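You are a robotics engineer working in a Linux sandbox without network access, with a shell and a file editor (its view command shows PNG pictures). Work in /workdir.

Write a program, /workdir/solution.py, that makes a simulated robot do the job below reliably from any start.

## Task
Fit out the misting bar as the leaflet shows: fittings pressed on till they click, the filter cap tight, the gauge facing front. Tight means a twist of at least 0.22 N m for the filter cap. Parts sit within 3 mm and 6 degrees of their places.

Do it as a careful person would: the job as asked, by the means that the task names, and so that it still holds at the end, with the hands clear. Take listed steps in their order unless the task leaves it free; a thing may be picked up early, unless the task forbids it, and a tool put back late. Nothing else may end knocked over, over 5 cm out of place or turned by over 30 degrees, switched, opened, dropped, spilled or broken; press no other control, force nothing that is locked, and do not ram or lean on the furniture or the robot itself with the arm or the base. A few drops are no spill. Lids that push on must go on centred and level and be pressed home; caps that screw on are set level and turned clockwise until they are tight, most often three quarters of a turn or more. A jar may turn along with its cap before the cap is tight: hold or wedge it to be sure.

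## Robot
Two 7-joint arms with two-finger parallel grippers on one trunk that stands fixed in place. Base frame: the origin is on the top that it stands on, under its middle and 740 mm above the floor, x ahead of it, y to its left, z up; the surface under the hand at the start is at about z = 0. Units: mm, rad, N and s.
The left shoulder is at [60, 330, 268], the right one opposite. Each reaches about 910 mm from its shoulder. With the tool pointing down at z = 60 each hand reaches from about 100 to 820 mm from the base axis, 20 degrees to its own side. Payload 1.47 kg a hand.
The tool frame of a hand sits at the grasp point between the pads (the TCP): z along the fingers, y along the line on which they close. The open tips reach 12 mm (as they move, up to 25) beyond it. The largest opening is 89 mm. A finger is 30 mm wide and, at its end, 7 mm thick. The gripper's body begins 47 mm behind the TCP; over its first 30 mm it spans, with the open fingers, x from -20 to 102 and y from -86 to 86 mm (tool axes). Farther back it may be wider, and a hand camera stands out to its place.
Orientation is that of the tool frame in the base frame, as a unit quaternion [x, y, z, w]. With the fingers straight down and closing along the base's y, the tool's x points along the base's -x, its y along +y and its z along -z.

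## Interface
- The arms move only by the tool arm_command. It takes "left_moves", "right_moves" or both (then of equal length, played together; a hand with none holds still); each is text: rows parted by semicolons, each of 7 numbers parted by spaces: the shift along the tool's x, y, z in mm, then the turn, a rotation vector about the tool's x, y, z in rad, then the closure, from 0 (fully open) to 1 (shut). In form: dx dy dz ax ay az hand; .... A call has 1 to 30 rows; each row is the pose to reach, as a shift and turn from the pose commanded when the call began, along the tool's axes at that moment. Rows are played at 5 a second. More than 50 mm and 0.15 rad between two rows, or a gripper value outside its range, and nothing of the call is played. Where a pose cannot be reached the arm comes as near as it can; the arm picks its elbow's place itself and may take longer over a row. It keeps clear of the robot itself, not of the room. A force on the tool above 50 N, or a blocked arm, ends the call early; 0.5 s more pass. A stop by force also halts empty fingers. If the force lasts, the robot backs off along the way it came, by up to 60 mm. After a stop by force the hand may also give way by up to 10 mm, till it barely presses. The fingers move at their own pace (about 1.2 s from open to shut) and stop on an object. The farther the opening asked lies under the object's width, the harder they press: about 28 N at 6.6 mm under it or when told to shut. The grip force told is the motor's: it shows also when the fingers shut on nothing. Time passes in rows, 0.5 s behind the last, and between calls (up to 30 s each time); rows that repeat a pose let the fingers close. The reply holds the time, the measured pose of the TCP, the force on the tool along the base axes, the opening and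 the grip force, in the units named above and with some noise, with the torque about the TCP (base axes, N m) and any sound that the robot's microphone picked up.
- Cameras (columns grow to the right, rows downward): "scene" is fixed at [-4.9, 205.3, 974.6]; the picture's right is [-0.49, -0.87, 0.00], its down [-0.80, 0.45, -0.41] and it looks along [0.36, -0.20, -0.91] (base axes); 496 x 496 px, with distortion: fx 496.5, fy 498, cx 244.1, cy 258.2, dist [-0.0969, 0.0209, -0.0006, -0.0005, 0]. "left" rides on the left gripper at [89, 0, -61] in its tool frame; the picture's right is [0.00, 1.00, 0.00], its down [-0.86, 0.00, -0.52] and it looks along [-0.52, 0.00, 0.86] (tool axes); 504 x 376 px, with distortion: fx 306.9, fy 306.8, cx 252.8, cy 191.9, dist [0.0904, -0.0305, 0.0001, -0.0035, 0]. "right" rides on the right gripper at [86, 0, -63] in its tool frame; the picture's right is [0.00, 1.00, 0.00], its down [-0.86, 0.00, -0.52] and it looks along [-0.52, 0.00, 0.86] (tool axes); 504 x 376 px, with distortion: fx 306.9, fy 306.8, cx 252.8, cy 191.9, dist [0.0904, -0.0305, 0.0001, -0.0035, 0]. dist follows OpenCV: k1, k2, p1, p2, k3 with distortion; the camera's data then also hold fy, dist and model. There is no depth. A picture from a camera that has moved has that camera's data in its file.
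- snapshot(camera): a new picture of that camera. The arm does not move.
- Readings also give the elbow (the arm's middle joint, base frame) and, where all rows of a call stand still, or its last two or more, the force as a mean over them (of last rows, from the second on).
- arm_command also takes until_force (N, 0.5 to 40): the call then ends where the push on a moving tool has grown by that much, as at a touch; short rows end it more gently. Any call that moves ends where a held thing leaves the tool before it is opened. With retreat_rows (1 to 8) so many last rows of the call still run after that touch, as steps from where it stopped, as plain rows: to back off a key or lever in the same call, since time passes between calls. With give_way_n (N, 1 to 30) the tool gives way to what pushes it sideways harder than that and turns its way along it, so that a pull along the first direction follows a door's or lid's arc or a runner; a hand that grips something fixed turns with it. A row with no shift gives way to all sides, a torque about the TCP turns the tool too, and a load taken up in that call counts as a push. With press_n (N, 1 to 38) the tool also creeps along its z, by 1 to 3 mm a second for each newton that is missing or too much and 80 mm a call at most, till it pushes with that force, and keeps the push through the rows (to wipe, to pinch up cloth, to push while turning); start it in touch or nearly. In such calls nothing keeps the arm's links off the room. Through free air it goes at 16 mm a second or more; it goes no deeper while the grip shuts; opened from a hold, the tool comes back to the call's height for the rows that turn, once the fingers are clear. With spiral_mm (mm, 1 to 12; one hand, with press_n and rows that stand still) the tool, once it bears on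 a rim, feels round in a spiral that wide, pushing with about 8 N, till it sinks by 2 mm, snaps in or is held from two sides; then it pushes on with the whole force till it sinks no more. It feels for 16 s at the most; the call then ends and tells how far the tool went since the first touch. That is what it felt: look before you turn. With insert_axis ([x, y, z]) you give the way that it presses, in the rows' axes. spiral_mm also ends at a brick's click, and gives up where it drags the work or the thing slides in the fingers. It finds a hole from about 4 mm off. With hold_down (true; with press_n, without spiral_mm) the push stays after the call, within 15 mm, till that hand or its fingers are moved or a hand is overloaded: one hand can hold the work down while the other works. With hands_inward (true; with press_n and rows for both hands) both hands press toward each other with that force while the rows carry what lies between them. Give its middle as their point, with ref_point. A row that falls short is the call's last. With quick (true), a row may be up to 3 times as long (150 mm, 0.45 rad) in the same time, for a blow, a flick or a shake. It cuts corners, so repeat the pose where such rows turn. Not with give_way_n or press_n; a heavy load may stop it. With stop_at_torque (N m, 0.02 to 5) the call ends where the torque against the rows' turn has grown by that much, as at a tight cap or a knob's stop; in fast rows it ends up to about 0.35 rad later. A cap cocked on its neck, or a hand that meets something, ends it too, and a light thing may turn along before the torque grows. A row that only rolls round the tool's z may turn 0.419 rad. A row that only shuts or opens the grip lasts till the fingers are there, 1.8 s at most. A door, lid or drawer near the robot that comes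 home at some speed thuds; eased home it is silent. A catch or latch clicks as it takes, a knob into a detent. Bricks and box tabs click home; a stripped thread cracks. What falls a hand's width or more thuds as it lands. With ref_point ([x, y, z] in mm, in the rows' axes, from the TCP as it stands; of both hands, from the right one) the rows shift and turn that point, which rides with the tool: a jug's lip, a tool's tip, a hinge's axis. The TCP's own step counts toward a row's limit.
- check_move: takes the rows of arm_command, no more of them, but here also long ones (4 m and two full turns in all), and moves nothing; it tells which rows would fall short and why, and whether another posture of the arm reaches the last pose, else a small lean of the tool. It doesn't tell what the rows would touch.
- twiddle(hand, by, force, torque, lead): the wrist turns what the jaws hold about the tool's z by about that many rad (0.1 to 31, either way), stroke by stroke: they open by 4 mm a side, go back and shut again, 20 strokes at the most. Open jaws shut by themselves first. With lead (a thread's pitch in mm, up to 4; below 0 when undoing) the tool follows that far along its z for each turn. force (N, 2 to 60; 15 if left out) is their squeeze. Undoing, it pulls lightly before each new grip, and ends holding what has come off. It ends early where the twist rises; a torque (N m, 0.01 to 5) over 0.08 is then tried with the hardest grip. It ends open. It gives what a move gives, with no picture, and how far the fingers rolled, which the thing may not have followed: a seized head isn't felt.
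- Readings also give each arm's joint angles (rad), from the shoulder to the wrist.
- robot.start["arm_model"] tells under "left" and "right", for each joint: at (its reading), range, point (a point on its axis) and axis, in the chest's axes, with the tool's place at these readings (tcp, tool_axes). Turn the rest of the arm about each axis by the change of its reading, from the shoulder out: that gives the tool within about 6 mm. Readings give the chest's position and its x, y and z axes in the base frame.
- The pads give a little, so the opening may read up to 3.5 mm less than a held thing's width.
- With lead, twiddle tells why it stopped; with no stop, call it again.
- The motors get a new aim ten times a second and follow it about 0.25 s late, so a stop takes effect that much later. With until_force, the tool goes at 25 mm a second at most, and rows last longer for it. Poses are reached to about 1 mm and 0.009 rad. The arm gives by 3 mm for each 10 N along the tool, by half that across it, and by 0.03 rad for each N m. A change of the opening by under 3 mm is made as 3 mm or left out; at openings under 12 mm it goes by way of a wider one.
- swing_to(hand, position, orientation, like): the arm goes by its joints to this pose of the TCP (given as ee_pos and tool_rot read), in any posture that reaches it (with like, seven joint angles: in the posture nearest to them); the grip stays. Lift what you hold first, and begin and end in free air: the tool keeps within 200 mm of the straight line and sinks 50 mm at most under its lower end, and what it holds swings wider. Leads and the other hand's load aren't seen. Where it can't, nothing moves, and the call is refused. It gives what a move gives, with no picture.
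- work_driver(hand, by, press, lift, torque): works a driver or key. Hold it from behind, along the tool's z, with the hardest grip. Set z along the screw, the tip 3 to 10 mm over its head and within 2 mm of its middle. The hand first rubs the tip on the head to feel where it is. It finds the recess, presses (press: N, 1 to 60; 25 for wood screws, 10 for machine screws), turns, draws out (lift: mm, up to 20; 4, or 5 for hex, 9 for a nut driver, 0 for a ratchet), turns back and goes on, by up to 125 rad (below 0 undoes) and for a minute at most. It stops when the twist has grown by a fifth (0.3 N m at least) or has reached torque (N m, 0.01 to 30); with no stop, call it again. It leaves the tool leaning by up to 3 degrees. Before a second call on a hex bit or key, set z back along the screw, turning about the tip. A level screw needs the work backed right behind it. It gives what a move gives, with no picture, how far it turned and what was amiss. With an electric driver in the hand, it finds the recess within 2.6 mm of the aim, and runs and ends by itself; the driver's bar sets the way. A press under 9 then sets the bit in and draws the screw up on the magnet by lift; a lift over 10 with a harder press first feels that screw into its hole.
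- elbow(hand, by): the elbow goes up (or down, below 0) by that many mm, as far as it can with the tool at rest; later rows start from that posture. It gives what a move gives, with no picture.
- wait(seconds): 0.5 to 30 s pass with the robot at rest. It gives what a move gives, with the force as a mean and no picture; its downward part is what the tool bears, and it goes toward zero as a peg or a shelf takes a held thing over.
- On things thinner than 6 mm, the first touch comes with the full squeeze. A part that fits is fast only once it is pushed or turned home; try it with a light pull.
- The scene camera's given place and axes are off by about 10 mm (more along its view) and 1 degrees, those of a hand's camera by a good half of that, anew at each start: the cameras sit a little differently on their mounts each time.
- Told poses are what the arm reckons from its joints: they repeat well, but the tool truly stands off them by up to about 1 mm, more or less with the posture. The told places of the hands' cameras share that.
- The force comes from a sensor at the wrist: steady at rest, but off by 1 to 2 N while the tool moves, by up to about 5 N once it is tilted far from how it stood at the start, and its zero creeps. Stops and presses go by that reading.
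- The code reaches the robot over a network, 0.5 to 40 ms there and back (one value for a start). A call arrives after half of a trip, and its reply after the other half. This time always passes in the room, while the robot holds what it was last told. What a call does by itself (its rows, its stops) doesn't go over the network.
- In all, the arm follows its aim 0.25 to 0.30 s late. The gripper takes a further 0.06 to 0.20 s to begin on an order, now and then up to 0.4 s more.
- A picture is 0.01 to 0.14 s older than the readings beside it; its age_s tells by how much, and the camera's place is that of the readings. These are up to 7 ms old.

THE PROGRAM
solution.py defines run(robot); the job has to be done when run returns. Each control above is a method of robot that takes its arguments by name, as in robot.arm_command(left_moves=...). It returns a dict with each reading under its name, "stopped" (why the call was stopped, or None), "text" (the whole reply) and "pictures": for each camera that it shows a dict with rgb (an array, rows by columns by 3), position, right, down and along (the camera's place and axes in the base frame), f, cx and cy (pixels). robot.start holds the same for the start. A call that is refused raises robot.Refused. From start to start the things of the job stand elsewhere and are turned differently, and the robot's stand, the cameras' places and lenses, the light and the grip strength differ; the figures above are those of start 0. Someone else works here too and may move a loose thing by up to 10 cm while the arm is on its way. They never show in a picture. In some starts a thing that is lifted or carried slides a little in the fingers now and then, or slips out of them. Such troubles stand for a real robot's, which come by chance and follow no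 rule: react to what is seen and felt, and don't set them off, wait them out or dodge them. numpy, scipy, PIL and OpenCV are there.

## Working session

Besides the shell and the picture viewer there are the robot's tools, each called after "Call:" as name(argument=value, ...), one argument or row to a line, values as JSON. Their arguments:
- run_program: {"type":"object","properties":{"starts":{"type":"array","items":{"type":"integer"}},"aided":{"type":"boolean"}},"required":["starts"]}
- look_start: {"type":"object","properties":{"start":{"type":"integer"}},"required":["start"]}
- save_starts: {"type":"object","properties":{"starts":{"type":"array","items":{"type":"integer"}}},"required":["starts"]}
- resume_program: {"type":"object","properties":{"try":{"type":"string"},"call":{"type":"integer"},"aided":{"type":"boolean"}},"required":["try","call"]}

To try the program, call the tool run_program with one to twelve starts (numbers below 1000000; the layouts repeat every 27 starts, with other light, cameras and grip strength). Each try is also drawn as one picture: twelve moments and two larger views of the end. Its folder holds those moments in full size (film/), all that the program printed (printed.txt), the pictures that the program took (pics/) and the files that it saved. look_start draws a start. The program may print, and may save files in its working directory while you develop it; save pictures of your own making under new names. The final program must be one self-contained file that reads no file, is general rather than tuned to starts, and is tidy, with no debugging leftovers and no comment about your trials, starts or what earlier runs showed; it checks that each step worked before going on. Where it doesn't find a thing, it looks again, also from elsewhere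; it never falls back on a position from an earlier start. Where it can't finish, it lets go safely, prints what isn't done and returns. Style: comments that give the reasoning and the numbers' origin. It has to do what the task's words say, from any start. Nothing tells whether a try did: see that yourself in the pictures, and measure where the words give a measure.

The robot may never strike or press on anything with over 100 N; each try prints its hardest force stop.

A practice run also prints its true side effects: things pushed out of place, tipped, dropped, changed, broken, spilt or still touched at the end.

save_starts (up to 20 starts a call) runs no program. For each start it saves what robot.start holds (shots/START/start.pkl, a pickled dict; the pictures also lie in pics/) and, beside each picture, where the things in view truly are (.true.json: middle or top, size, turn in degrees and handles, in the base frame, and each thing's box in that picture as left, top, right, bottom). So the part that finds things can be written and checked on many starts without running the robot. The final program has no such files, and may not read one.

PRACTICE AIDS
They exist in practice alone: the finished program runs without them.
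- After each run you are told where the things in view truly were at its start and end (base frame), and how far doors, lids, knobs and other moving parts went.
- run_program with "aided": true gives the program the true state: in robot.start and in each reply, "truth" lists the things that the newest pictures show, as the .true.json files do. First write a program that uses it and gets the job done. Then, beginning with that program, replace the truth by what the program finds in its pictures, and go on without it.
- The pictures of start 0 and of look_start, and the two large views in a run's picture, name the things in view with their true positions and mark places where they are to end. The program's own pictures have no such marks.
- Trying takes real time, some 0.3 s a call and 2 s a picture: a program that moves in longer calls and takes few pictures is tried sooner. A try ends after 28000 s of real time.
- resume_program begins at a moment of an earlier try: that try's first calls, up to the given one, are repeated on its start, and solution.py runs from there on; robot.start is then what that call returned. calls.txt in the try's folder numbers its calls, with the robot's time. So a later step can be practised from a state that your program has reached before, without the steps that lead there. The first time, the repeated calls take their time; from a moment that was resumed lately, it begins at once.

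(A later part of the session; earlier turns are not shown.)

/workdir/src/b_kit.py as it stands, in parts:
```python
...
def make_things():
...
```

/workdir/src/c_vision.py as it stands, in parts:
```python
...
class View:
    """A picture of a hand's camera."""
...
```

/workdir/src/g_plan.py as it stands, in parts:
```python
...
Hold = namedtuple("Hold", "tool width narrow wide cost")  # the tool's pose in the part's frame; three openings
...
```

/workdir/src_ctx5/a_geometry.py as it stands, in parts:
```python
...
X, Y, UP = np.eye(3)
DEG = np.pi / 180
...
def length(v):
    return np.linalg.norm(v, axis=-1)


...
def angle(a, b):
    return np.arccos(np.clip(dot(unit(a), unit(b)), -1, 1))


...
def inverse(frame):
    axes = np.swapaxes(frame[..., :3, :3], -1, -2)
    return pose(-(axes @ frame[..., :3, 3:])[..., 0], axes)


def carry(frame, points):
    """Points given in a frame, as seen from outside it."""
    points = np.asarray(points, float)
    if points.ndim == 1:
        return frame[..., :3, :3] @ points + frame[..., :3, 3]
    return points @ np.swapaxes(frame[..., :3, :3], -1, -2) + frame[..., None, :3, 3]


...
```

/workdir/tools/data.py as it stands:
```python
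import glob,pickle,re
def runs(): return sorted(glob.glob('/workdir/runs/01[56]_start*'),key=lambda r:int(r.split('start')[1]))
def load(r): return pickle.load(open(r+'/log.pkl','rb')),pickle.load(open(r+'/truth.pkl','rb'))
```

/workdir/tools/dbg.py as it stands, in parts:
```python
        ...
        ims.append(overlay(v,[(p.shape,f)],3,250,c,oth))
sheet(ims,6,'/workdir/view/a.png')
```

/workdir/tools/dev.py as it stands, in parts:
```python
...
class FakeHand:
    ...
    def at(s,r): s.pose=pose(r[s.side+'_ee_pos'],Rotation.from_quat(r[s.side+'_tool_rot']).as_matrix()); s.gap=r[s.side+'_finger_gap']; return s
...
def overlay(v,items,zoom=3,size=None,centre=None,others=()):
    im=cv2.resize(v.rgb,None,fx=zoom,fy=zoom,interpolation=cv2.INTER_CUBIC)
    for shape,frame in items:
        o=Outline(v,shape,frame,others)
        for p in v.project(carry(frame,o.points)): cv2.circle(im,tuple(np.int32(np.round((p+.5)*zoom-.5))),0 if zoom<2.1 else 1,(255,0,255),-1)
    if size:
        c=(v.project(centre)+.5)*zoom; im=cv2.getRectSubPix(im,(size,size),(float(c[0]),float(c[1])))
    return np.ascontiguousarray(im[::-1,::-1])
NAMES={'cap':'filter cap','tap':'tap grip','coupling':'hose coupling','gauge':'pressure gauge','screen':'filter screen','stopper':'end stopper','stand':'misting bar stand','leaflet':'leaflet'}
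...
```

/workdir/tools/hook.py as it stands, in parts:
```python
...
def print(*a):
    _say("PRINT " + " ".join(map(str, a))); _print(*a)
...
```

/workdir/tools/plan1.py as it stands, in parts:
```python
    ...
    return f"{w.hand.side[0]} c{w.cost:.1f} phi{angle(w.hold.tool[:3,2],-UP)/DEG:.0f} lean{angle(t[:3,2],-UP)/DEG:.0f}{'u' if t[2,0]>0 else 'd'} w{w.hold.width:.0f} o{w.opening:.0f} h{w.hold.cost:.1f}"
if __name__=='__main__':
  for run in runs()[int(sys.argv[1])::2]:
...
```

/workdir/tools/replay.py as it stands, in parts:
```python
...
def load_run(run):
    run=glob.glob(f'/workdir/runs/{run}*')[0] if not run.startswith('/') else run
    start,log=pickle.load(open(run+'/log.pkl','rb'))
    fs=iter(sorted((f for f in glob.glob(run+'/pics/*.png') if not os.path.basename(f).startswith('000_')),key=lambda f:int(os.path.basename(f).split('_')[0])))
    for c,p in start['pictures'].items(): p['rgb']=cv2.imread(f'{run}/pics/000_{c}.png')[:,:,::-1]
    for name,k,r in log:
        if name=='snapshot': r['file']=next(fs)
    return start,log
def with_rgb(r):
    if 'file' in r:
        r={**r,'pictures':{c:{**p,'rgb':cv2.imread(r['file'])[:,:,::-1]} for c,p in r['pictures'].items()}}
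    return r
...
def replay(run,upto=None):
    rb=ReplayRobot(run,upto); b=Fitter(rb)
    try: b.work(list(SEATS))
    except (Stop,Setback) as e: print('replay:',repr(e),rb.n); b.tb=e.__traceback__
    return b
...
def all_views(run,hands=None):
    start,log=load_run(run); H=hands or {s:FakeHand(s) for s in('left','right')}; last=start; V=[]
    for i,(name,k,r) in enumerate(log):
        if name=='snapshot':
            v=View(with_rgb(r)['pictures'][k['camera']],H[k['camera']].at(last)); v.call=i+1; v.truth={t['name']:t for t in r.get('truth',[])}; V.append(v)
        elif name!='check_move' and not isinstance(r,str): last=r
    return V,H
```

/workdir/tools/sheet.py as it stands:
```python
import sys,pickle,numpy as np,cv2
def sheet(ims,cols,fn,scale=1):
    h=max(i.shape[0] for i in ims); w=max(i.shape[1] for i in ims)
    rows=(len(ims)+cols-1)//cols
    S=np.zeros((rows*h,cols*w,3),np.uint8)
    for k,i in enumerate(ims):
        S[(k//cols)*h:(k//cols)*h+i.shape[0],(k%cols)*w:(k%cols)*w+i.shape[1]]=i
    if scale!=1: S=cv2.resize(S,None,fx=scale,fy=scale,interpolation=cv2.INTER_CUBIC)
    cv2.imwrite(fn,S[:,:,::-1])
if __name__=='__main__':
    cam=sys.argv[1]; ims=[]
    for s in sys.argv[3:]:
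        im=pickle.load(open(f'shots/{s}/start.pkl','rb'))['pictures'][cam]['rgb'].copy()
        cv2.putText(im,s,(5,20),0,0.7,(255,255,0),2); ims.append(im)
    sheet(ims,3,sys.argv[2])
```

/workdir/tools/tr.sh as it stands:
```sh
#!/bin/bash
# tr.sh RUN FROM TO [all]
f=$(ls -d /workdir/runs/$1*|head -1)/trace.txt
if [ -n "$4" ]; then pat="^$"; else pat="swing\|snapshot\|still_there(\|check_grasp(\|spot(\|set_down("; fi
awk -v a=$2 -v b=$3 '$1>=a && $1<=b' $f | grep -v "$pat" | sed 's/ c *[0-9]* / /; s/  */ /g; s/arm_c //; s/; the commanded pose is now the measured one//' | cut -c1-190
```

```bash
cd /workdir && cat > tools/where.py <<'E'
"""where.py RUN NAME FROM TO: the truth of a thing at each snapshot (only changes)"""
import sys,pickle,glob
run=glob.glob(f'/workdir/runs/{sys.argv[1]}*')[0]
start,log=pickle.load(open(run+'/log.pkl','rb'))
last=None;n=0
for i,(name,k,r) in enumerate(log):
    if name=='snapshot':
        n+=1
        if int(sys.argv[3])<=i+1<=int(sys.argv[4]):
            for t in r.get('truth',[]):
                if sys.argv[2] in t['name']:
                    s=(t['name'],t['centre'],t['yaw'],t.get('tilt'))
                    if s!=last: print(i+1,'#',n,*s)
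                    last=s
E
python3 tools/where.py 024_start0 "cap" 500 600; python3 tools/where.py 024_start0 "stand" 0 900;python3 tools/where.py 024_start0 "screen" 370 900; tools/tr.sh 024_start0 523 530 all; tools/tr.sh 024_start0 576 610
```

```text
503 # 133 filter cap [300.0, -348.0, 22.0] -96.0 0
512 # 135 filter cap [253.0, -2.0, 210.0] 155.0 0
514 # 136 filter cap [253.0, -2.0, 235.0] 155.0 0
516 # 137 filter cap [253.0, -2.0, 125.0] 154.0 0
518 # 138 filter cap [253.0, -1.0, 150.0] 154.0 0
529 # 139 filter cap [407.0, 150.0, 25.0] -130.0 90
4 # 1 misting bar stand [277.0, -33.0, 37.0] 179.0 0
110 # 34 misting bar stand [277.0, -32.0, 37.0] 179.0 0
205 # 52 misting bar stand [277.0, -38.0, 37.0] 177.0 0
371 # 91 filter screen [267.0, -199.0, 34.0] 42.0 0
391 # 95 filter screen [255.0, 0.0, 222.0] -37.0 0
393 # 96 filter screen [254.0, -1.0, 125.0] -37.0 0
402 # 97 filter screen [254.0, 0.0, 60.0] -45.0 0
529 # 139 filter screen [254.0, 0.0, 60.0] -44.0 0
 523 t1014.2 . l n3 p[256.6 2.5 220.5] f[0.0 0.5 0.1] tz0.02 g61.6
 523 t1014.2 screw_on(cap)
 523 t1014.2 grip_to_turn(cap, ((@[0.0 0.0 30.9],48.40,57.00,57.00,0.00)), ., -2.62)
 524 t1016.0 . r n1 p[-185.8 -444.7 342.8] f[0.3 -1.5 -0.7] tz0.17 g56.8
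 524 t1016.0 come_over(cap, <r c1.9 phi0 lean0d w48 o57 h0.0 q[1.0 -0.2 0.0 2.4 -0.0 0.9 -1.5]>)
 525 t1018.9 . swing l n1 p[293.0 564.2 263.6] f[-0.1 0.3 -0.2] tz0.02 g61.6 q[-0.9 -0.2 0.0 2.1 0.2 1.5 -1.4]
 526 t1021.7 . swing l n1 p[-185.9 444.1 342.9] f[-0.2 0.9 -0.7] tz-0.07 g61.6 q[-2.5 -0.1 -0.2 1.9 -0.0 2.1 -1.4]
 527 t1024.5 . swing r n1 p[282.9 -572.3 269.2] f[0.4 0.3 0.8] tz0.06 g56.8 q[-0.7 -0.2 -0.1 2.1 -0.0 1.6 -1.3]
 528 t1027.3 . swing r n1 p[252.9 -1.4 225.9] f[0.1 -0.1 0.2] tz0.03 g56.8 q[1.0 -0.3 0.0 2.4 0.0 1.1 -1.5]
 529 t1027.3 . snapshot #139 right
 529 t1027.3 still_there((.), stand, True)
 529 t1027.3 still_there -> True err[0.1 0.5] yaw-0.6 at[277 -37 37]
 529 t1027.3 come_over -> @[254.4 0.0 103.6]
 530 t1031.9 . r n4 {'until_force': 6.0} p[254.5 -0.9 128.9] f[0.2 0.0 0.3] tz0.03 g56.8
 576 t1091.6 . r n1 p[418.4 -526.5 236.4] f[0.6 0.6 0.7] tz0.10 g31.6
 576 t1091.6 fit_out -> False
 576 t1091.6 fit_out(coupling)
 576 t1091.6 mount(coupling)
 576 t1091.6 take(coupling, <r c5.3 phi60 lean31d w26 o39 h2.2 q[0.5 0.7 1.0 2.0 -1.4 0.5 -2.4]>)
 577 t1094.9 . r n1 p[418.5 -526.5 236.1] f[0.7 0.7 0.7] tz0.11 g39.5
 580 t1098.5 still_there -> True err[-1.1 0.9 -0.7] tilt 88.0/90 at[172 259 12]
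 581 t1104.7 . r n6 {'until_force': 6.0} p[165.9 266.9 80.7] f[0.2 -0.8 0.5] tz0.06 g39.5
 582 t1104.7 still_there -> True err[0.1 -1.2 -0.7] tilt 88.0/90 at[173 257 12]
 583 t1106.0 . r n1 {'until_force': 6.0} p[167.7 263.9 65.5] f[0.4 -0.9 0.3] tz0.09 g39.5
 584 t1108.6 . r n10 {'until_force': 4} p[167.2 264.7 36.1] f[0.3 -0.8 0.4] tz0.08 g39.5
 585 t1110.0 . r n1 p[167.3 264.7 36.0] f[0.4 -0.9 0.4] tz0.08 g26.3
 586 t1111.4 . r n4 p[167.5 264.6 60.9] f[0.4 -0.9 -0.4] tz0.08 g26.3
 586 t1111.4 insert(coupling)
 586 t1111.4 bring_over(., 67.00, stand)
 590 t1116.9 still_there -> True err[1.1 -0.1] yaw-0.5 at[278 -38 37]
 591 t1117.8 . r n1 p[410.2 -31.1 245.6] f[1.6 1.2 -0.2] tz0.28 g26.3
 592 t1117.8 check_grasp -> None err[-2.5 1.7 -13.1] tilt 6.8/2
 593 t1123.4 . r n5 {'until_force': 6.0} p[413.3 -32.0 124.2] f[1.4 0.8 0.1] tz0.23 g26.3
 594 t1123.4 still_there -> True err[1.1 0.6] yaw-0.7 at[278 -37 37]
 594 t1123.4 check_grasp -> None err[-1.1 0.8 -13.5] tilt 0.3/9
 595 t1124.9 . r n1 {'until_force': 6.0} p[411.8 -32.2 105.1] f[1.4 0.8 0.1] tz0.22 g26.3
 595 t1124.9 bring_over -> (@[412.4 -32.0 91.9],39.40)
 596 t1126.9 . r n7 {'until_force': 4} p[412.7 -31.7 91.3] f[1.5 1.0 0.1] tz0.24 g26.3
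 596 t1126.9 set_down -> -0.56
 596 t1126.9 let_go(39.40)
 597 t1128.1 . r n1 p[412.3 -31.4 91.6] f[1.4 1.0 0.8] tz0.24 g39.5
 598 t1129.3 . r n3 p[413.4 -32.0 111.8] f[1.5 0.8 0.8] tz0.23 g39.5
 599 t1130.6 . r n3 p[413.0 -31.8 220.5] f[1.2 0.9 0.6] tz0.22 g39.5
 599 t1130.6 press(coupling)
 599 t1130.6 touch_top(coupling)
 600 t1133.5 . r n1 p[413.0 -31.7 220.1] f[1.2 0.9 0.7] tz0.21 g0.0
 600 t1133.5 come_over(coupling, <r c0.0 phi0 lean0u w0 o0 h0.0 q[0.8 0.0 0.0 2.1 -0.0 1.0 0.8]>)
 602 t1137.6 still_there -> True err[-0.2 1.4] yaw-0.7 at[277 -37 37]
 602 t1137.6 come_over -> @[398.8 -8.5 123.2]
 603 t1143.5 . r n6 {'until_force': 6.0} p[398.4 -8.6 143.9] f[-0.3 -0.1 0.2] tz0.04 g0.0
 604 t1146.7 . r n13 {'until_force': 3} p[398.5 -8.1 119.4] f[-0.2 -0.2 0.1] tz0.04 g0.0
 604 t1146.7 touch_top XX Setback: the coupling is not in its seat
 604 t1146.7 press XX Setback: the coupling is not in its seat
 604 t1146.7 PRINT coupling: the coupling is not in its seat
 604 t1146.7 recover(coupling, .)
 604 t1146.7 free_hand()
 605 t1147.5 . r n1 p[398.8 -8.1 129.8] f[-0.1 -0.1 0.1] tz0.04 g0.0
 606 t1148.7 . r n3 p[398.1 -9.1 219.9] f[-0.4 -0.3 0.0] tz0.04 g0.0
 606 t1148.7 catch_up(())
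 606 t1148.7 catch_up(())
 606 t1148.7 seated(coupling)
 610 t1152.0 still_there -> True err[-0.7 0.9] yaw-0.7 at[276 -37 37]
 610 t1152.0 seated -> False
 610 t1152.0 find(coupling)
```

```bash
cd /workdir && for s in 1 9 12 13; do echo "== $s"; a=$(grep -n "insert(cap)" runs/024_start$s/trace.txt | head -1 | awk '{print $2=="t"||$2~/^t/?$1:$2}' | sed 's/.*://'); echo $a; tools/tr.sh 024_start$s $a $((a+30)) | grep -v "still_there\|n1 p.*g48\|bring_over" | head -24; done
```

```text
== 1
766
 766 t1291.2 . l n5 p[314.3 -343.2 223.4] f[1.8 1.1 0.0] tz-0.04 g48.9
 766 t1291.2 insert(cap)
 768 t1294.1 check_grasp -> None err[-0.7 -0.2 -0.1] tilt 0.1/0
 769 t1298.2 . l n4 {'until_force': 6.0} p[272.6 -36.9 138.5] f[1.5 1.0 -0.2] tz0.00 g48.9
 770 t1298.2 check_grasp -> None err[-1.1 -0.2 -0.1] tilt 0.1/0
 771 t1299.7 . l n1 {'until_force': 6.0} p[272.7 -36.8 118.6] f[1.1 0.9 -0.3] tz0.01 g48.9
 772 t1302.2 . l n10 {'until_force': 4} p[272.8 -37.7 101.7] f[1.3 1.2 1.7] tz0.01 g48.9
 772 t1302.2 set_down -> 1.12
 772 t1302.2 let_go(61.40)
 773 t1303.4 . l n1 p[272.7 -37.6 100.5] f[1.4 0.8 0.0] tz0.01 g61.6
 774 t1304.5 . l n3 p[272.4 -37.9 120.8] f[1.5 0.8 -0.1] tz0.01 g61.9
 775 t1305.7 . l n3 p[272.0 -38.0 220.1] f[1.5 0.9 -0.3] tz0.01 g61.9
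 775 t1305.7 screw_on(cap)
 775 t1305.7 grip_to_turn(cap, ((@[0.0 0.0 30.9],48.40,57.00,57.00,0.00)), ., -2.62)
 776 t1307.0 . l n1 p[271.8 -38.1 220.0] f[1.4 0.9 -0.4] tz0.01 g56.7
 776 t1307.0 come_over(cap, <l c1.3 phi0 lean0d w48 o57 h0.0 q[1.0 -0.1 0.0 2.3 -0.0 0.9 0.1]>)
 778 t1309.2 come_over -> @[277.9 -36.6 104.0]
 779 t1313.7 . l n4 {'until_force': 6.0} p[278.0 -36.8 128.9] f[1.3 0.8 0.2] tz0.04 g56.7
 780 t1315.2 . l n1 {'until_force': 4} p[278.5 -36.6 104.8] f[1.6 1.0 0.0] tz0.03 g56.7
 781 t1317.1 grip_to_turn -> (<l c1.3 phi0 lean0d w48 o57 h0.0 q[1.0 -0.1 0.0 2.3 -0.0 0.9 0.1]>,-2.22)
 783 t1322.2 . l n19 {'stop_at_torque': 0.25} p[278.8 -36.7 103.7] f[-0.1 4.0 6.8] tz0.07 g48.9
 784 t1323.8 . l n1 p[278.7 -36.7 103.7] f[1.6 0.8 -0.1] tz0.04 g56.7
 785 t1325.5 . l n6 p[278.3 -37.3 100.7] f[1.4 1.2 -0.3] tz0.03 g56.7
 786 t1326.2 . l n1 p[278.6 -36.4 100.5] f[1.4 0.8 -0.1] tz0.03 g56.7
== 9
539
 539 t1068.3 . l n3 p[287.7 -401.2 170.3] f[-0.3 0.4 0.1] tz-0.01 g49.0
 539 t1068.3 insert(cap)
 541 t1071.8 check_grasp -> None err[0.3 -0.5 -0.7] tilt 0.1/0
 542 t1076.8 . l n4 {'until_force': 6.0} p[294.0 -161.4 140.7] f[-0.2 -0.1 0.0] tz-0.02 g49.0
 543 t1076.8 check_grasp -> None err[0.1 0.1 0.0] tilt 0.2/0
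 544 t1078.4 . l n1 {'until_force': 6.0} p[293.9 -160.9 119.2] f[-0.1 0.2 -0.2] tz0.00 g49.0
 545 t1081.1 . l n9 {'until_force': 4} p[294.9 -160.7 101.8] f[0.1 0.3 0.3] tz0.03 g49.0 STOP stopped in row 9 (left hand): the force on the tool changed by as much as was asked; the command
 545 t1081.1 set_down -> 0.12
 545 t1081.1 let_go(61.40)
 546 t1082.2 . l n1 p[294.9 -160.7 101.8] f[-0.1 0.3 0.1] tz0.00 g61.6
 547 t1083.4 . l n3 p[294.3 -160.3 121.6] f[-0.1 -0.3 0.1] tz-0.02 g61.6
 548 t1084.6 . l n3 p[294.6 -159.9 220.2] f[-0.2 0.3 -0.1] tz0.00 g61.6
 548 t1084.6 screw_on(cap)
 548 t1084.6 grip_to_turn(cap, ((@[0.0 0.0 30.9],48.40,57.00,57.00,0.00)), ., -2.62)
 549 t1086.1 . l n1 p[293.5 -159.6 220.4] f[0.0 0.2 0.2] tz0.00 g56.9
 549 t1086.1 come_over(cap, <l c1.7 phi0 lean0u w48 o57 h0.0 q[1.1 0.3 0.0 1.8 0.0 1.0 1.1]>)
 551 t1090.5 come_over -> @[285.1 -160.4 103.0]
 552 t1095.2 . l n4 {'until_force': 6.0} p[284.1 -160.2 128.2] f[-0.1 0.1 0.0] tz0.00 g56.9
 553 t1096.7 . l n2 {'until_force': 4} p[285.9 -160.2 103.2] f[-0.1 0.3 0.3] tz0.00 g56.9
 554 t1098.5 . l n1 p[286.1 -160.2 103.2] f[-0.1 0.5 1.2] tz0.00 g49.0
 554 t1098.5 grip_to_turn -> (<l c1.7 phi0 lean0u w48 o57 h0.0 q[1.1 0.3 0.0 1.8 0.0 1.0 1.1]>,-2.11)
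 555 t1099.3 . l n1 p[286.1 -160.2 103.2] f[-1.1 2.3 4.8] tz0.01 g49.0
 556 t1103.4 . l n18 {'stop_at_torque': 0.25} p[285.5 -160.4 102.3] f[-1.6 1.3 2.8] tz0.04 g49.0
 557 t1104.8 . l n1 p[285.5 -160.3 102.3] f[-0.4 0.2 0.4] tz0.00 g57.6
== 12
527
 527 t1014.9 . l n5 p[298.2 -336.1 224.2] f[0.2 -0.8 -1.1] tz0.03 g48.8
 527 t1014.9 insert(cap)
 529 t1017.5 check_grasp -> None err[-1.2 -0.4 -0.6] tilt 0.2/0
 530 t1021.6 . l n4 {'until_force': 6.0} p[229.0 -46.5 139.3] f[0.3 -0.7 -0.6] tz0.03 g48.8
 531 t1021.6 check_grasp -> None err[-1.5 -0.2 -1.0] tilt 0.1/0
 532 t1023.4 . l n1 {'until_force': 6.0} p[229.4 -46.8 119.9] f[0.4 -1.0 -0.9] tz0.04 g48.8
 533 t1026.2 . l n10 {'until_force': 4} p[228.7 -46.7 100.8] f[-0.9 -0.5 0.2] tz0.01 g48.8 STOP stopped in row 10 (left hand): the force on the tool changed by as much as was asked; the comm
 533 t1026.2 set_down -> -0.51
 533 t1026.2 let_go(61.40)
 534 t1027.4 . l n1 p[228.7 -46.7 100.8] f[0.1 -0.7 -0.5] tz0.03 g60.8
 535 t1028.6 . l n3 p[228.6 -46.4 121.0] f[0.3 -0.7 -0.5] tz0.04 g60.8
 536 t1029.9 . l n3 p[229.0 -46.4 220.2] f[0.3 -0.8 -0.5] tz0.04 g60.8
 536 t1029.9 screw_on(cap)
 536 t1029.9 grip_to_turn(cap, ((@[0.0 0.0 30.9],48.40,57.00,57.00,0.00)), ., -2.62)
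 537 t1031.3 . r n1 p[-185.3 -444.7 343.7] f[-0.2 0.4 0.2] tz-0.03 g57.2
 537 t1031.3 come_over(cap, <r c2.9 phi0 lean0d w48 o57 h0.0 q[2.1 -0.8 -1.0 2.6 -0.7 1.2 -2.4]>)
 544 t1046.2 come_over -> @[234.9 -46.4 102.4]
 545 t1050.8 . r n4 {'until_force': 6.0} p[234.6 -47.0 127.5] f[-0.1 0.1 0.2] tz0.02 g57.2
 546 t1052.3 . r n2 {'until_force': 4} p[235.7 -46.9 102.6] f[0.1 0.3 0.1] tz0.02 g57.2
 547 t1054.1 grip_to_turn -> (<r c2.9 phi0 lean0d w48 o57 h0.0 q[2.1 -0.8 -1.0 2.6 -0.7 1.2 -2.4]>,-1.81)
 549 t1058.6 . r n16 {'stop_at_torque': 0.25} p[234.9 -46.5 102.1] f[-3.0 -4.6 9.0] tz0.05 g48.4
 550 t1060.2 . r n1 p[234.9 -46.6 102.1] f[0.0 0.2 0.1] tz0.02 g57.2
 551 t1061.8 . r n5 p[235.7 -47.0 98.9] f[0.1 0.3 0.3] tz0.01 g57.2
 552 t1062.6 . r n1 p[235.2 -46.1 98.7] f[0.1 0.3 0.0] tz0.01 g57.2
== 13
466
 466 t1034.0 . r n5 p[119.4 9.0 235.2] f[0.4 0.1 -1.0] tz-0.03 g48.8
 466 t1034.0 insert(cap)
 469 t1039.8 check_grasp -> None err[-0.6 0.3 2.2] tilt 0.1/178
 470 t1044.4 . r n4 {'until_force': 6.0} p[296.5 -120.7 122.5] f[0.9 0.0 -1.2] tz0.25 g48.8
 471 t1044.4 check_grasp -> None err[-0.5 0.6 2.2] tilt 0.1/178
 472 t1045.9 . r n1 {'until_force': 6.0} p[296.9 -122.4 102.2] f[0.8 0.3 -1.3] tz0.27 g48.8
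 473 t1047.1 . r n9 {'until_force': 4} p[297.0 -122.5 99.5] f[0.9 0.5 -0.3] tz0.28 g48.8 STOP stopped in row 3 (right hand): the force on the tool changed by as much as was asked; the comman
 474 t1064.3 . r n1 {'press_n': 10, 'spiral_mm': 4} p[297.9 -121.7 99.3] f[0.3 0.6 4.8] tz0.21 g48.8
 475 t1065.0 set_down -> 16.22
 476 t1066.2 . r n3 p[296.2 -122.6 219.6] f[0.7 0.2 -1.3] tz0.26 g48.8
 478 t1067.0 check_grasp -> None err[-0.5 -0.2 2.3] tilt 0.2/179
 479 t1071.7 . r n4 {'until_force': 6.0} p[297.6 -122.4 121.0] f[0.6 0.3 -1.3] tz0.25 g48.8
 480 t1071.7 check_grasp -> None err[-0.4 -0.1 1.7] tilt 0.3/179
 481 t1073.1 . r n1 {'until_force': 6.0} p[296.6 -122.3 102.7] f[0.5 0.3 -1.5] tz0.24 g48.8
 482 t1074.5 . r n10 {'until_force': 4} p[297.3 -122.0 99.9] f[0.8 0.2 -0.8] tz0.24 g48.8 STOP stopped in row 4 (right hand): the force on the tool changed by as much as was asked; the comma
 483 t1091.6 . r n1 {'press_n': 10, 'spiral_mm': 4} p[297.3 -121.4 99.3] f[1.4 -2.6 7.2] tz0.29 g48.8
 484 t1092.4 set_down -> 17.32
 485 t1093.5 . r n3 p[297.3 -122.4 220.4] f[0.6 0.6 -1.0] tz0.27 g48.8
 486 t1093.5 check_grasp -> None err[-0.7 -0.1 2.1] tilt 0.1/179
 487 t1098.2 . r n4 {'until_force': 6.0} p[298.1 -122.5 122.0] f[0.5 0.3 -1.7] tz0.24 g48.8
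 488 t1098.2 check_grasp -> None err[-0.9 -0.2 1.7] tilt 0.1/179
 489 t1099.7 . r n1 {'until_force': 6.0} p[297.1 -122.1 102.3] f[0.9 -0.1 -1.3] tz0.26 g48.8
 490 t1101.1 . r n10 {'until_force': 4} p[296.5 -121.2 99.3] f[0.9 0.4 -0.7] tz0.28 g48.8 STOP stopped in row 4 (right hand): the force on the tool changed by as much as was asked; the comma
 491 t1118.2 . r n1 {'press_n': 10, 'spiral_mm': 4} p[296.5 -120.2 99.0] f[2.3 0.8 5.9] tz0.23 g48.8
```

```bash
cd /workdir && python3 tools/where.py 024_start0 "coupling" 570 700; cat > tools/held.py <<'E'
"""held.py RUN CALL...: pictures with the held part's assumed outline (magenta)"""
exec(open('/workdir/tools/replay.py').read())
def state_views(run,calls=None):
    start,log=load_run(run); last=start; out=[]
    stand,boards,leaflet,parts=make_things(); P={p.name:p for p in parts}
    for i,(name,k,r) in enumerate(log):
        if name=='snapshot':
            if calls is None or i+1 in calls:
                st=r['state']; h=FakeHand(k['camera']).at(last); h.correction=st['corr'][h.side]; h.calibrated=True
                h.casts=[st['casts'][h.side]] if st['casts'][h.side] is not None else []
                if st['held']: h.part,h.grasp,h.hold=P[st['held'][0]],st['held'][1],Hold(*st['held'][2])
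                v=View(with_rgb(r)['pictures'][k['camera']],h); v.call=i+1; v.truth={t['name']:t for t in r.get('truth',[])}; v.state=st
                out.append(v)
        elif name!='check_move' and not isinstance(r,str): last=r
    return out,stand,boards,leaflet,P
if __name__=='__main__':
    V,stand,boards,leaflet,P=state_views(sys.argv[1],[int(c) for c in sys.argv[2:]]); ims=[]
    for v in V:
        items=[]
        if v.hand.part: v.open=v.past_fingers; items.append((v.hand.part.shape,v.tool@v.hand.grasp))
        if v.state['poses']['stand'] is not None: items.append((stand.shape,v.state['poses']['stand']))
        items+=[(P[n].shape,f) for n,f in v.state['poses'].items() if n in P and f is not None]
        im=overlay(v,items,zoom=float(os.environ.get('Z',1.3)),size=int(os.environ.get('S',0)) or None,centre=carry(v.tool,(0,0,25))); cv2.putText(im,str(v.call),(5,20),0,.6,(255,255,0),2); ims.append(im)
    n=int(os.environ.get('C',2)); ims+=[ims[0]*0]*(-len(ims)%n)
    cv2.imwrite('/workdir/view/a.png',np.vstack([np.hstack(ims[i:i+n]) for i in range(0,len(ims),n)])[:,:,::-1])
E
python3 tools/held.py 024_start0 580 582 592 594
```

```text
571 # 154 hose coupling [173.0, 258.0, 13.0] -177.0 90
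590 # 159 hose coupling [400.0, -9.0, 226.0] -55.0 2
592 # 160 hose coupling [400.0, -9.0, 251.0] -55.0 2
594 # 161 hose coupling [402.0, -10.0, 127.0] -54.0 9
602 # 162 hose coupling [460.0, -9.0, 13.0] 1.0 93
635 # 173 hose coupling [335.0, 100.0, 205.0] 179.0 93
637 # 174 hose coupling [382.0, 152.0, 259.0] 180.0 93
639 # 175 hose coupling [271.0, 195.0, 213.0] -111.0 126
641 # 176 hose coupling [379.0, 44.0, 234.0] 98.0 84
643 # 177 hose coupling [396.0, 179.0, 137.0] 154.0 85
645 # 178 hose coupling [361.0, 172.0, 119.0] -133.0 122
647 # 179 hose coupling [436.0, 172.0, 144.0] -121.0 93
649 # 180 hose coupling [335.0, 100.0, 205.0] 180.0 92
651 # 181 hose coupling [335.0, 100.0, 39.0] 180.0 92
658 # 182 hose coupling [332.0, 100.0, 13.0] -179.0 90
672 # 186 hose coupling [399.0, -10.0, 230.0] -133.0 0
674 # 187 hose coupling [399.0, -10.0, 256.0] -133.0 0
676 # 188 hose coupling [402.0, -13.0, 125.0] -133.0 0
684 # 189 hose coupling [419.0, -46.0, 21.0] -152.0 90
```

View /workdir/view/a.png

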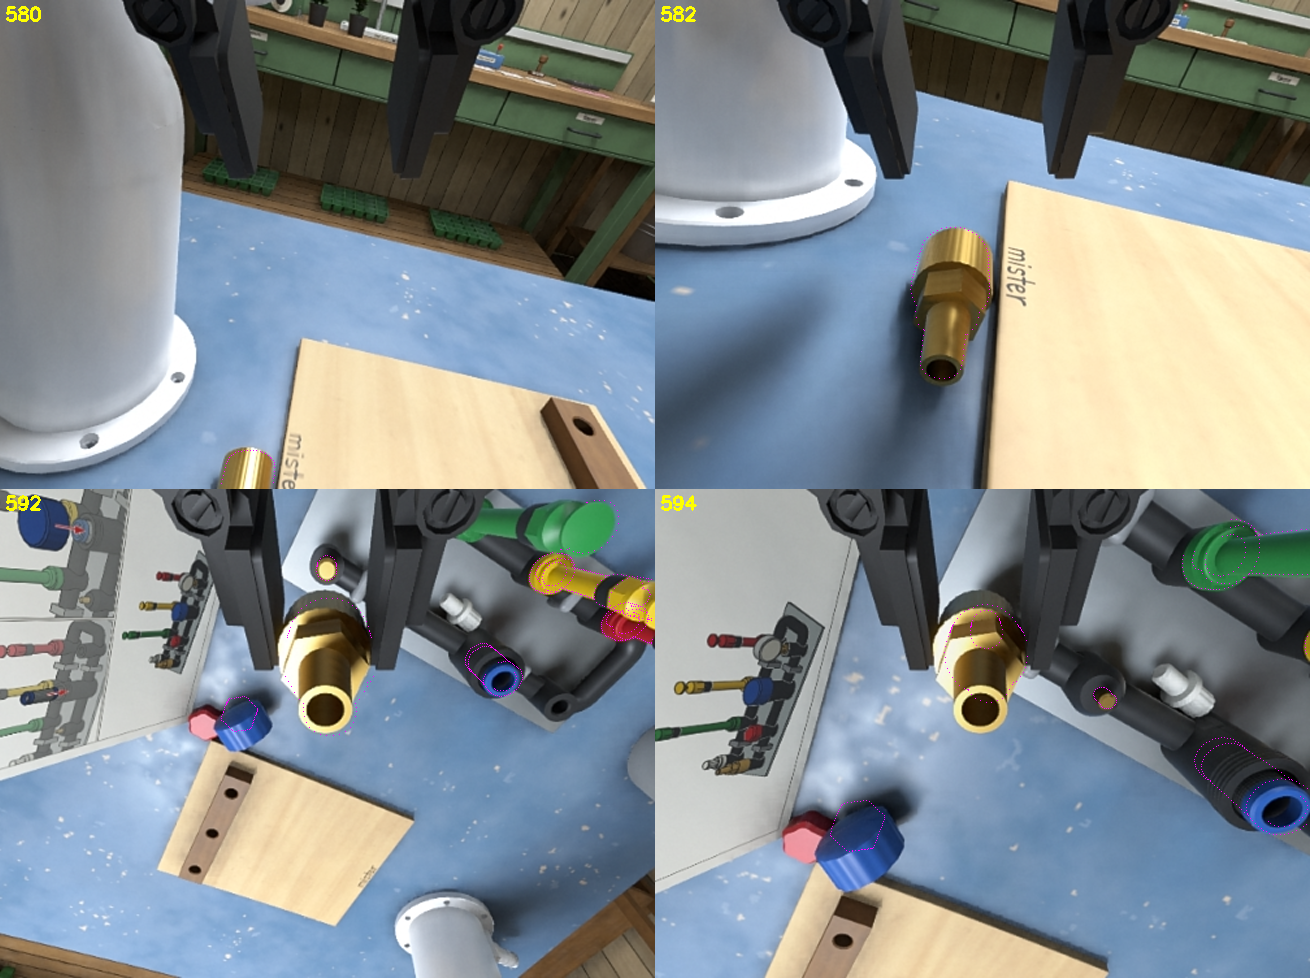

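```bash
cd /workdir && cat > tools/slides.py <<'E'
exec(open('/workdir/tools/dev.py').read())
_,_,_,parts=make_things(); P={p.name:p for p in parts}
for run in sorted(glob.glob(f'/workdir/runs/{sys.argv[1]}*')):
    start,log=pickle.load(open(run+'/log.pkl','rb')); last=start; prev=None; line=''
    print(run[-11:])
    for i,(name,k,r) in enumerate(log):
        if name=='snapshot':
            st=r.get('state')
            if st and st['held'] and st['hand']==k['camera']:
                n,g,hold=st['held']; T={t['name']:t for t in r['truth']}
                tool=FakeHand(k['camera']).at(last).pose
                if (n,id(None),tuple(np.round(hold[0].ravel(),3)))!=prev:
                    if line: print(line)
                    prev=(n,id(None),tuple(np.round(hold[0].ravel(),3))); g0=g
                    line=f"  {i+1:4d} {n:13} phi{angle(hold[0][:3,2],-UP)/DEG:.0f} w{hold[1]:.0f}"; pe=None
                t=T.get(NAMES[n])
                if t:
                    e=carry(inverse(tool),np.array(t['centre']))-carry(g0,P[n].shape.middle); dt=t['tilt']-angle((tool@g0)[:3,2],UP)/DEG
                    if pe is None or length(e-pe[0])>1.8 or abs(dt-pe[1])>2.5: line+=f" | {e[0]:.1f} {e[1]:.1f} {e[2]:.1f} t{dt:.0f}"; pe=(e,dt)
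                    else: line+=' .'
                else: line+=' ?'
        elif name!='check_move' and not isinstance(r,str): last=r
    if line: print(line)
E
python3 tools/slides.py 024 | cut -c1-150
```

```text
/024_start0
    69 green riser   phi30 w13 | -0.9 0.0 0.1 t-0 .
    99 yellow riser  phi30 w13 | 0.5 -0.5 0.8 t-0 .
   131 red riser     phi37 w13 | 0.8 0.5 0.2 t2 .
   194 green nozzle  phi37 w18 | -0.2 -0.4 -0.6 t1 .
   225 yellow nozzle phi90 w18 | 1.6 -0.2 -0.6 t1 .
   257 red nozzle    phi60 w18 | 0.6 -0.2 -0.5 t1 .
   292 stopper       phi75 w12 | 0.7 0.2 -0.7 t-0 .
   316 stopper       phi75 w15 | 0.1 0.1 -0.1 t9 .
   391 screen        phi0 w24 | 0.1 0.2 -1.5 t-0 .
   512 cap           phi15 w48 | 1.0 -0.3 -2.0 t-0 . . .
   590 coupling      phi60 w26 | -1.2 0.3 0.3 t2 . .
   635 coupling      phi90 w54 | -0.0 -0.6 0.1 t3 . . . . . . . .
   672 coupling      phi60 w26 | -2.0 0.2 -0.4 t-0 . .
   782 tap           phi0 w34 | 2.1 -0.2 -1.2 t-0 . . .
   858 gauge         phi15 w20 | 0.6 -0.7 -1.3 t-0 .
/024_start1
    71 green riser   phi30 w13 | -1.4 0.5 0.6 t-0 .
   104 yellow riser  phi30 w13 | -1.1 0.1 1.4 t-0 .
   135 red riser     phi60 w13 | -1.4 -0.0 -0.4 t1 .
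   167 green nozzle  phi75 w18 | 0.7 0.4 -0.7 t-0 .
   200 yellow nozzle phi60 w18 | 0.0 -0.5 -1.7 t4 . | 0.2 -0.8 -2.0 t-4 . . . . .
   318 yellow nozzle phi90 w18 | -0.5 0.6 -0.3 t1 . . .
   389 red nozzle    phi75 w18 | 0.5 -0.3 -0.7 t1 . | -2.9 0.1 -0.9 t-1 .
   440 red nozzle    phi75 w18 | -0.9 -0.5 -1.1 t1 . . . . . . .
   513 red nozzle    phi90 w18 | -2.1 0.4 0.0 t1 .
   569 red nozzle    phi90 w18 | -1.8 -0.6 0.1 t-1 . .
   594 red nozzle    phi75 w18 | -2.3 0.0 -0.2 t7 . . . . . .
   648 red nozzle    phi60 w17 | -0.5 0.1 -1.3 t2 .
   710 stopper       phi45 w15 | 0.4 -0.0 1.3 t1 .
   742 screen        phi0 w24 | 0.2 0.1 -1.6 t-0 .
   768 cap           phi15 w48 | 0.7 -0.1 0.1 t-0 .
   851 coupling      phi75 w26 | -0.2 -0.2 -0.9 t2 .
   894 tap           phi0 w34 | -2.8 -0.6 -0.2 t30 . | -2.9 -1.0 0.1 t33 . | -2.9 -1.0 -0.9 t39 . . .
  1027 tap           phi60 w34 | -0.0 -0.8 0.0 t4 . .
  1051 tap           phi0 w34 | -0.1 0.3 0.4 t-0 . .
  1088 gauge         phi60 w42 | -2.1 0.9 -0.6 t3 .
024_start12
    72 green riser   phi30 w13 | -0.1 0.2 0.4 t-0 .
   124 yellow riser  phi30 w13 | -0.6 -0.0 -0.7 t-0 .
   151 red riser     phi60 w13 | -0.8 -0.2 -0.5 t-0 .
   187 green nozzle  phi90 w18 | 1.5 0.4 -1.3 t3 .
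   226 yellow nozzle phi90 w18 | 1.1 -0.3 -0.1 t1 . . .
   273 tap           phi0 w34 | -0.9 -0.5 -0.5 t-0 .
   310 red nozzle    phi90 w18 | 0.4 0.4 -0.4 t4 .
   348 red nozzle    phi75 w18 | 0.3 0.6 -0.3 t1 . . . . | 0.0 0.6 1.4 t4 . | 0.4 0.5 1.4 t-6 . . .
   472 stopper       phi75 w15 | -4.9 0.2 2.4 t2 .
   503 screen        phi45 w24 | -0.3 -0.6 1.2 t180 .
   529 cap           phi15 w48 | 1.4 -0.3 -0.2 t-0 .
   626 coupling      phi45 w26 | 0.6 0.1 0.5 t2 | 3.3 -0.4 1.3 t3
   661 tap           phi0 w34 | -0.1 -0.7 -1.2 t-0 .
   732 gauge         phi75 w11 | 2.0 -0.3 -2.4 t-3 .
   759 gauge         phi90 w11 | 2.0 0.1 -3.2 t1 .
   805 gauge         phi90 w11 | 0.7 -0.2 -2.5 t-4 .
   832 gauge         phi45 w42 | 1.6 0.0 -1.9 t2 .
024_start13
    72 green riser   phi30 w13 | -1.0 -0.3 -0.3 t-0 .
   103 yellow riser  phi30 w13 | -0.7 -0.3 0.6 t-0 .
   141 red riser     phi75 w17 | -2.8 0.4 0.6 t1 .
   176 green nozzle  phi45 w18 | 0.0 -0.1 -1.5 t2 .
   216 yellow nozzle phi75 w18 | -0.7 0.5 -1.8 t1 . | -3.5 -0.5 -1.4 t5 . . .
   295 red nozzle    phi60 w18 | 0.9 -0.6 -1.6 t-0 .
   395 gauge         phi75 w42 | -2.9 -0.4 0.7 t1 .
   439 screen        phi75 w24 | -0.5 0.1 1.3 t1 . .
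   469 cap           phi90 w48 | -2.2 0.3 -0.5 t178 . . . . . | -2.4 -0.5 -0.0 t-3
024_start24
/024_start3
/024_start6
/024_start9
    69 green riser   phi30 w13 | -1.3 0.7 1.3 t-0 .
    96 yellow riser  phi30 w13 | -0.8 0.0 0.2 t-0 .
   131 red riser     phi60 w13 | -2.5 0.0 2.0 t-0 .
   163 green nozzle  phi45 w18 | 0.2 0.5 -1.9 t1 . . . . . .
   228 yellow nozzle phi37 w18 | 0.1 -0.3 -1.0 t-0 .
   264 red nozzle    phi60 w18 | -1.3 0.2 -0.0 t2 . . . . | -3.4 0.0 -0.4 t6 .
   342 stopper       phi90 w37 | -2.4 0.1 0.9 t-2 .
   373 stopper       phi90 w15 | 0.6 -0.3 -0.3 t2 .
   419 stopper       phi90 w11 | 0.5 -0.1 -1.4 t-3 .
   447 stopper       phi75 w15 | -1.5 -0.3 -0.5 t10 .
   475 stopper       phi90 w21 | -1.7 0.3 -1.4 t1 .
   511 screen        phi15 w24 | -1.2 0.4 -1.6 t-0 .
   541 cap           phi15 w48 | 0.5 0.4 -0.6 t-0 .
   619 coupling      phi30 w26 | 0.2 0.4 -1.0 t2 .
   652 tap           phi15 w34 | -0.2 0.2 -0.1 t-0 .
   688 gauge         phi60 w11 | 0.7 -0.1 -2.5 t-4 .
   710 gauge         phi45 w42 | 0.1 0.8 -1.4 t4 .
```

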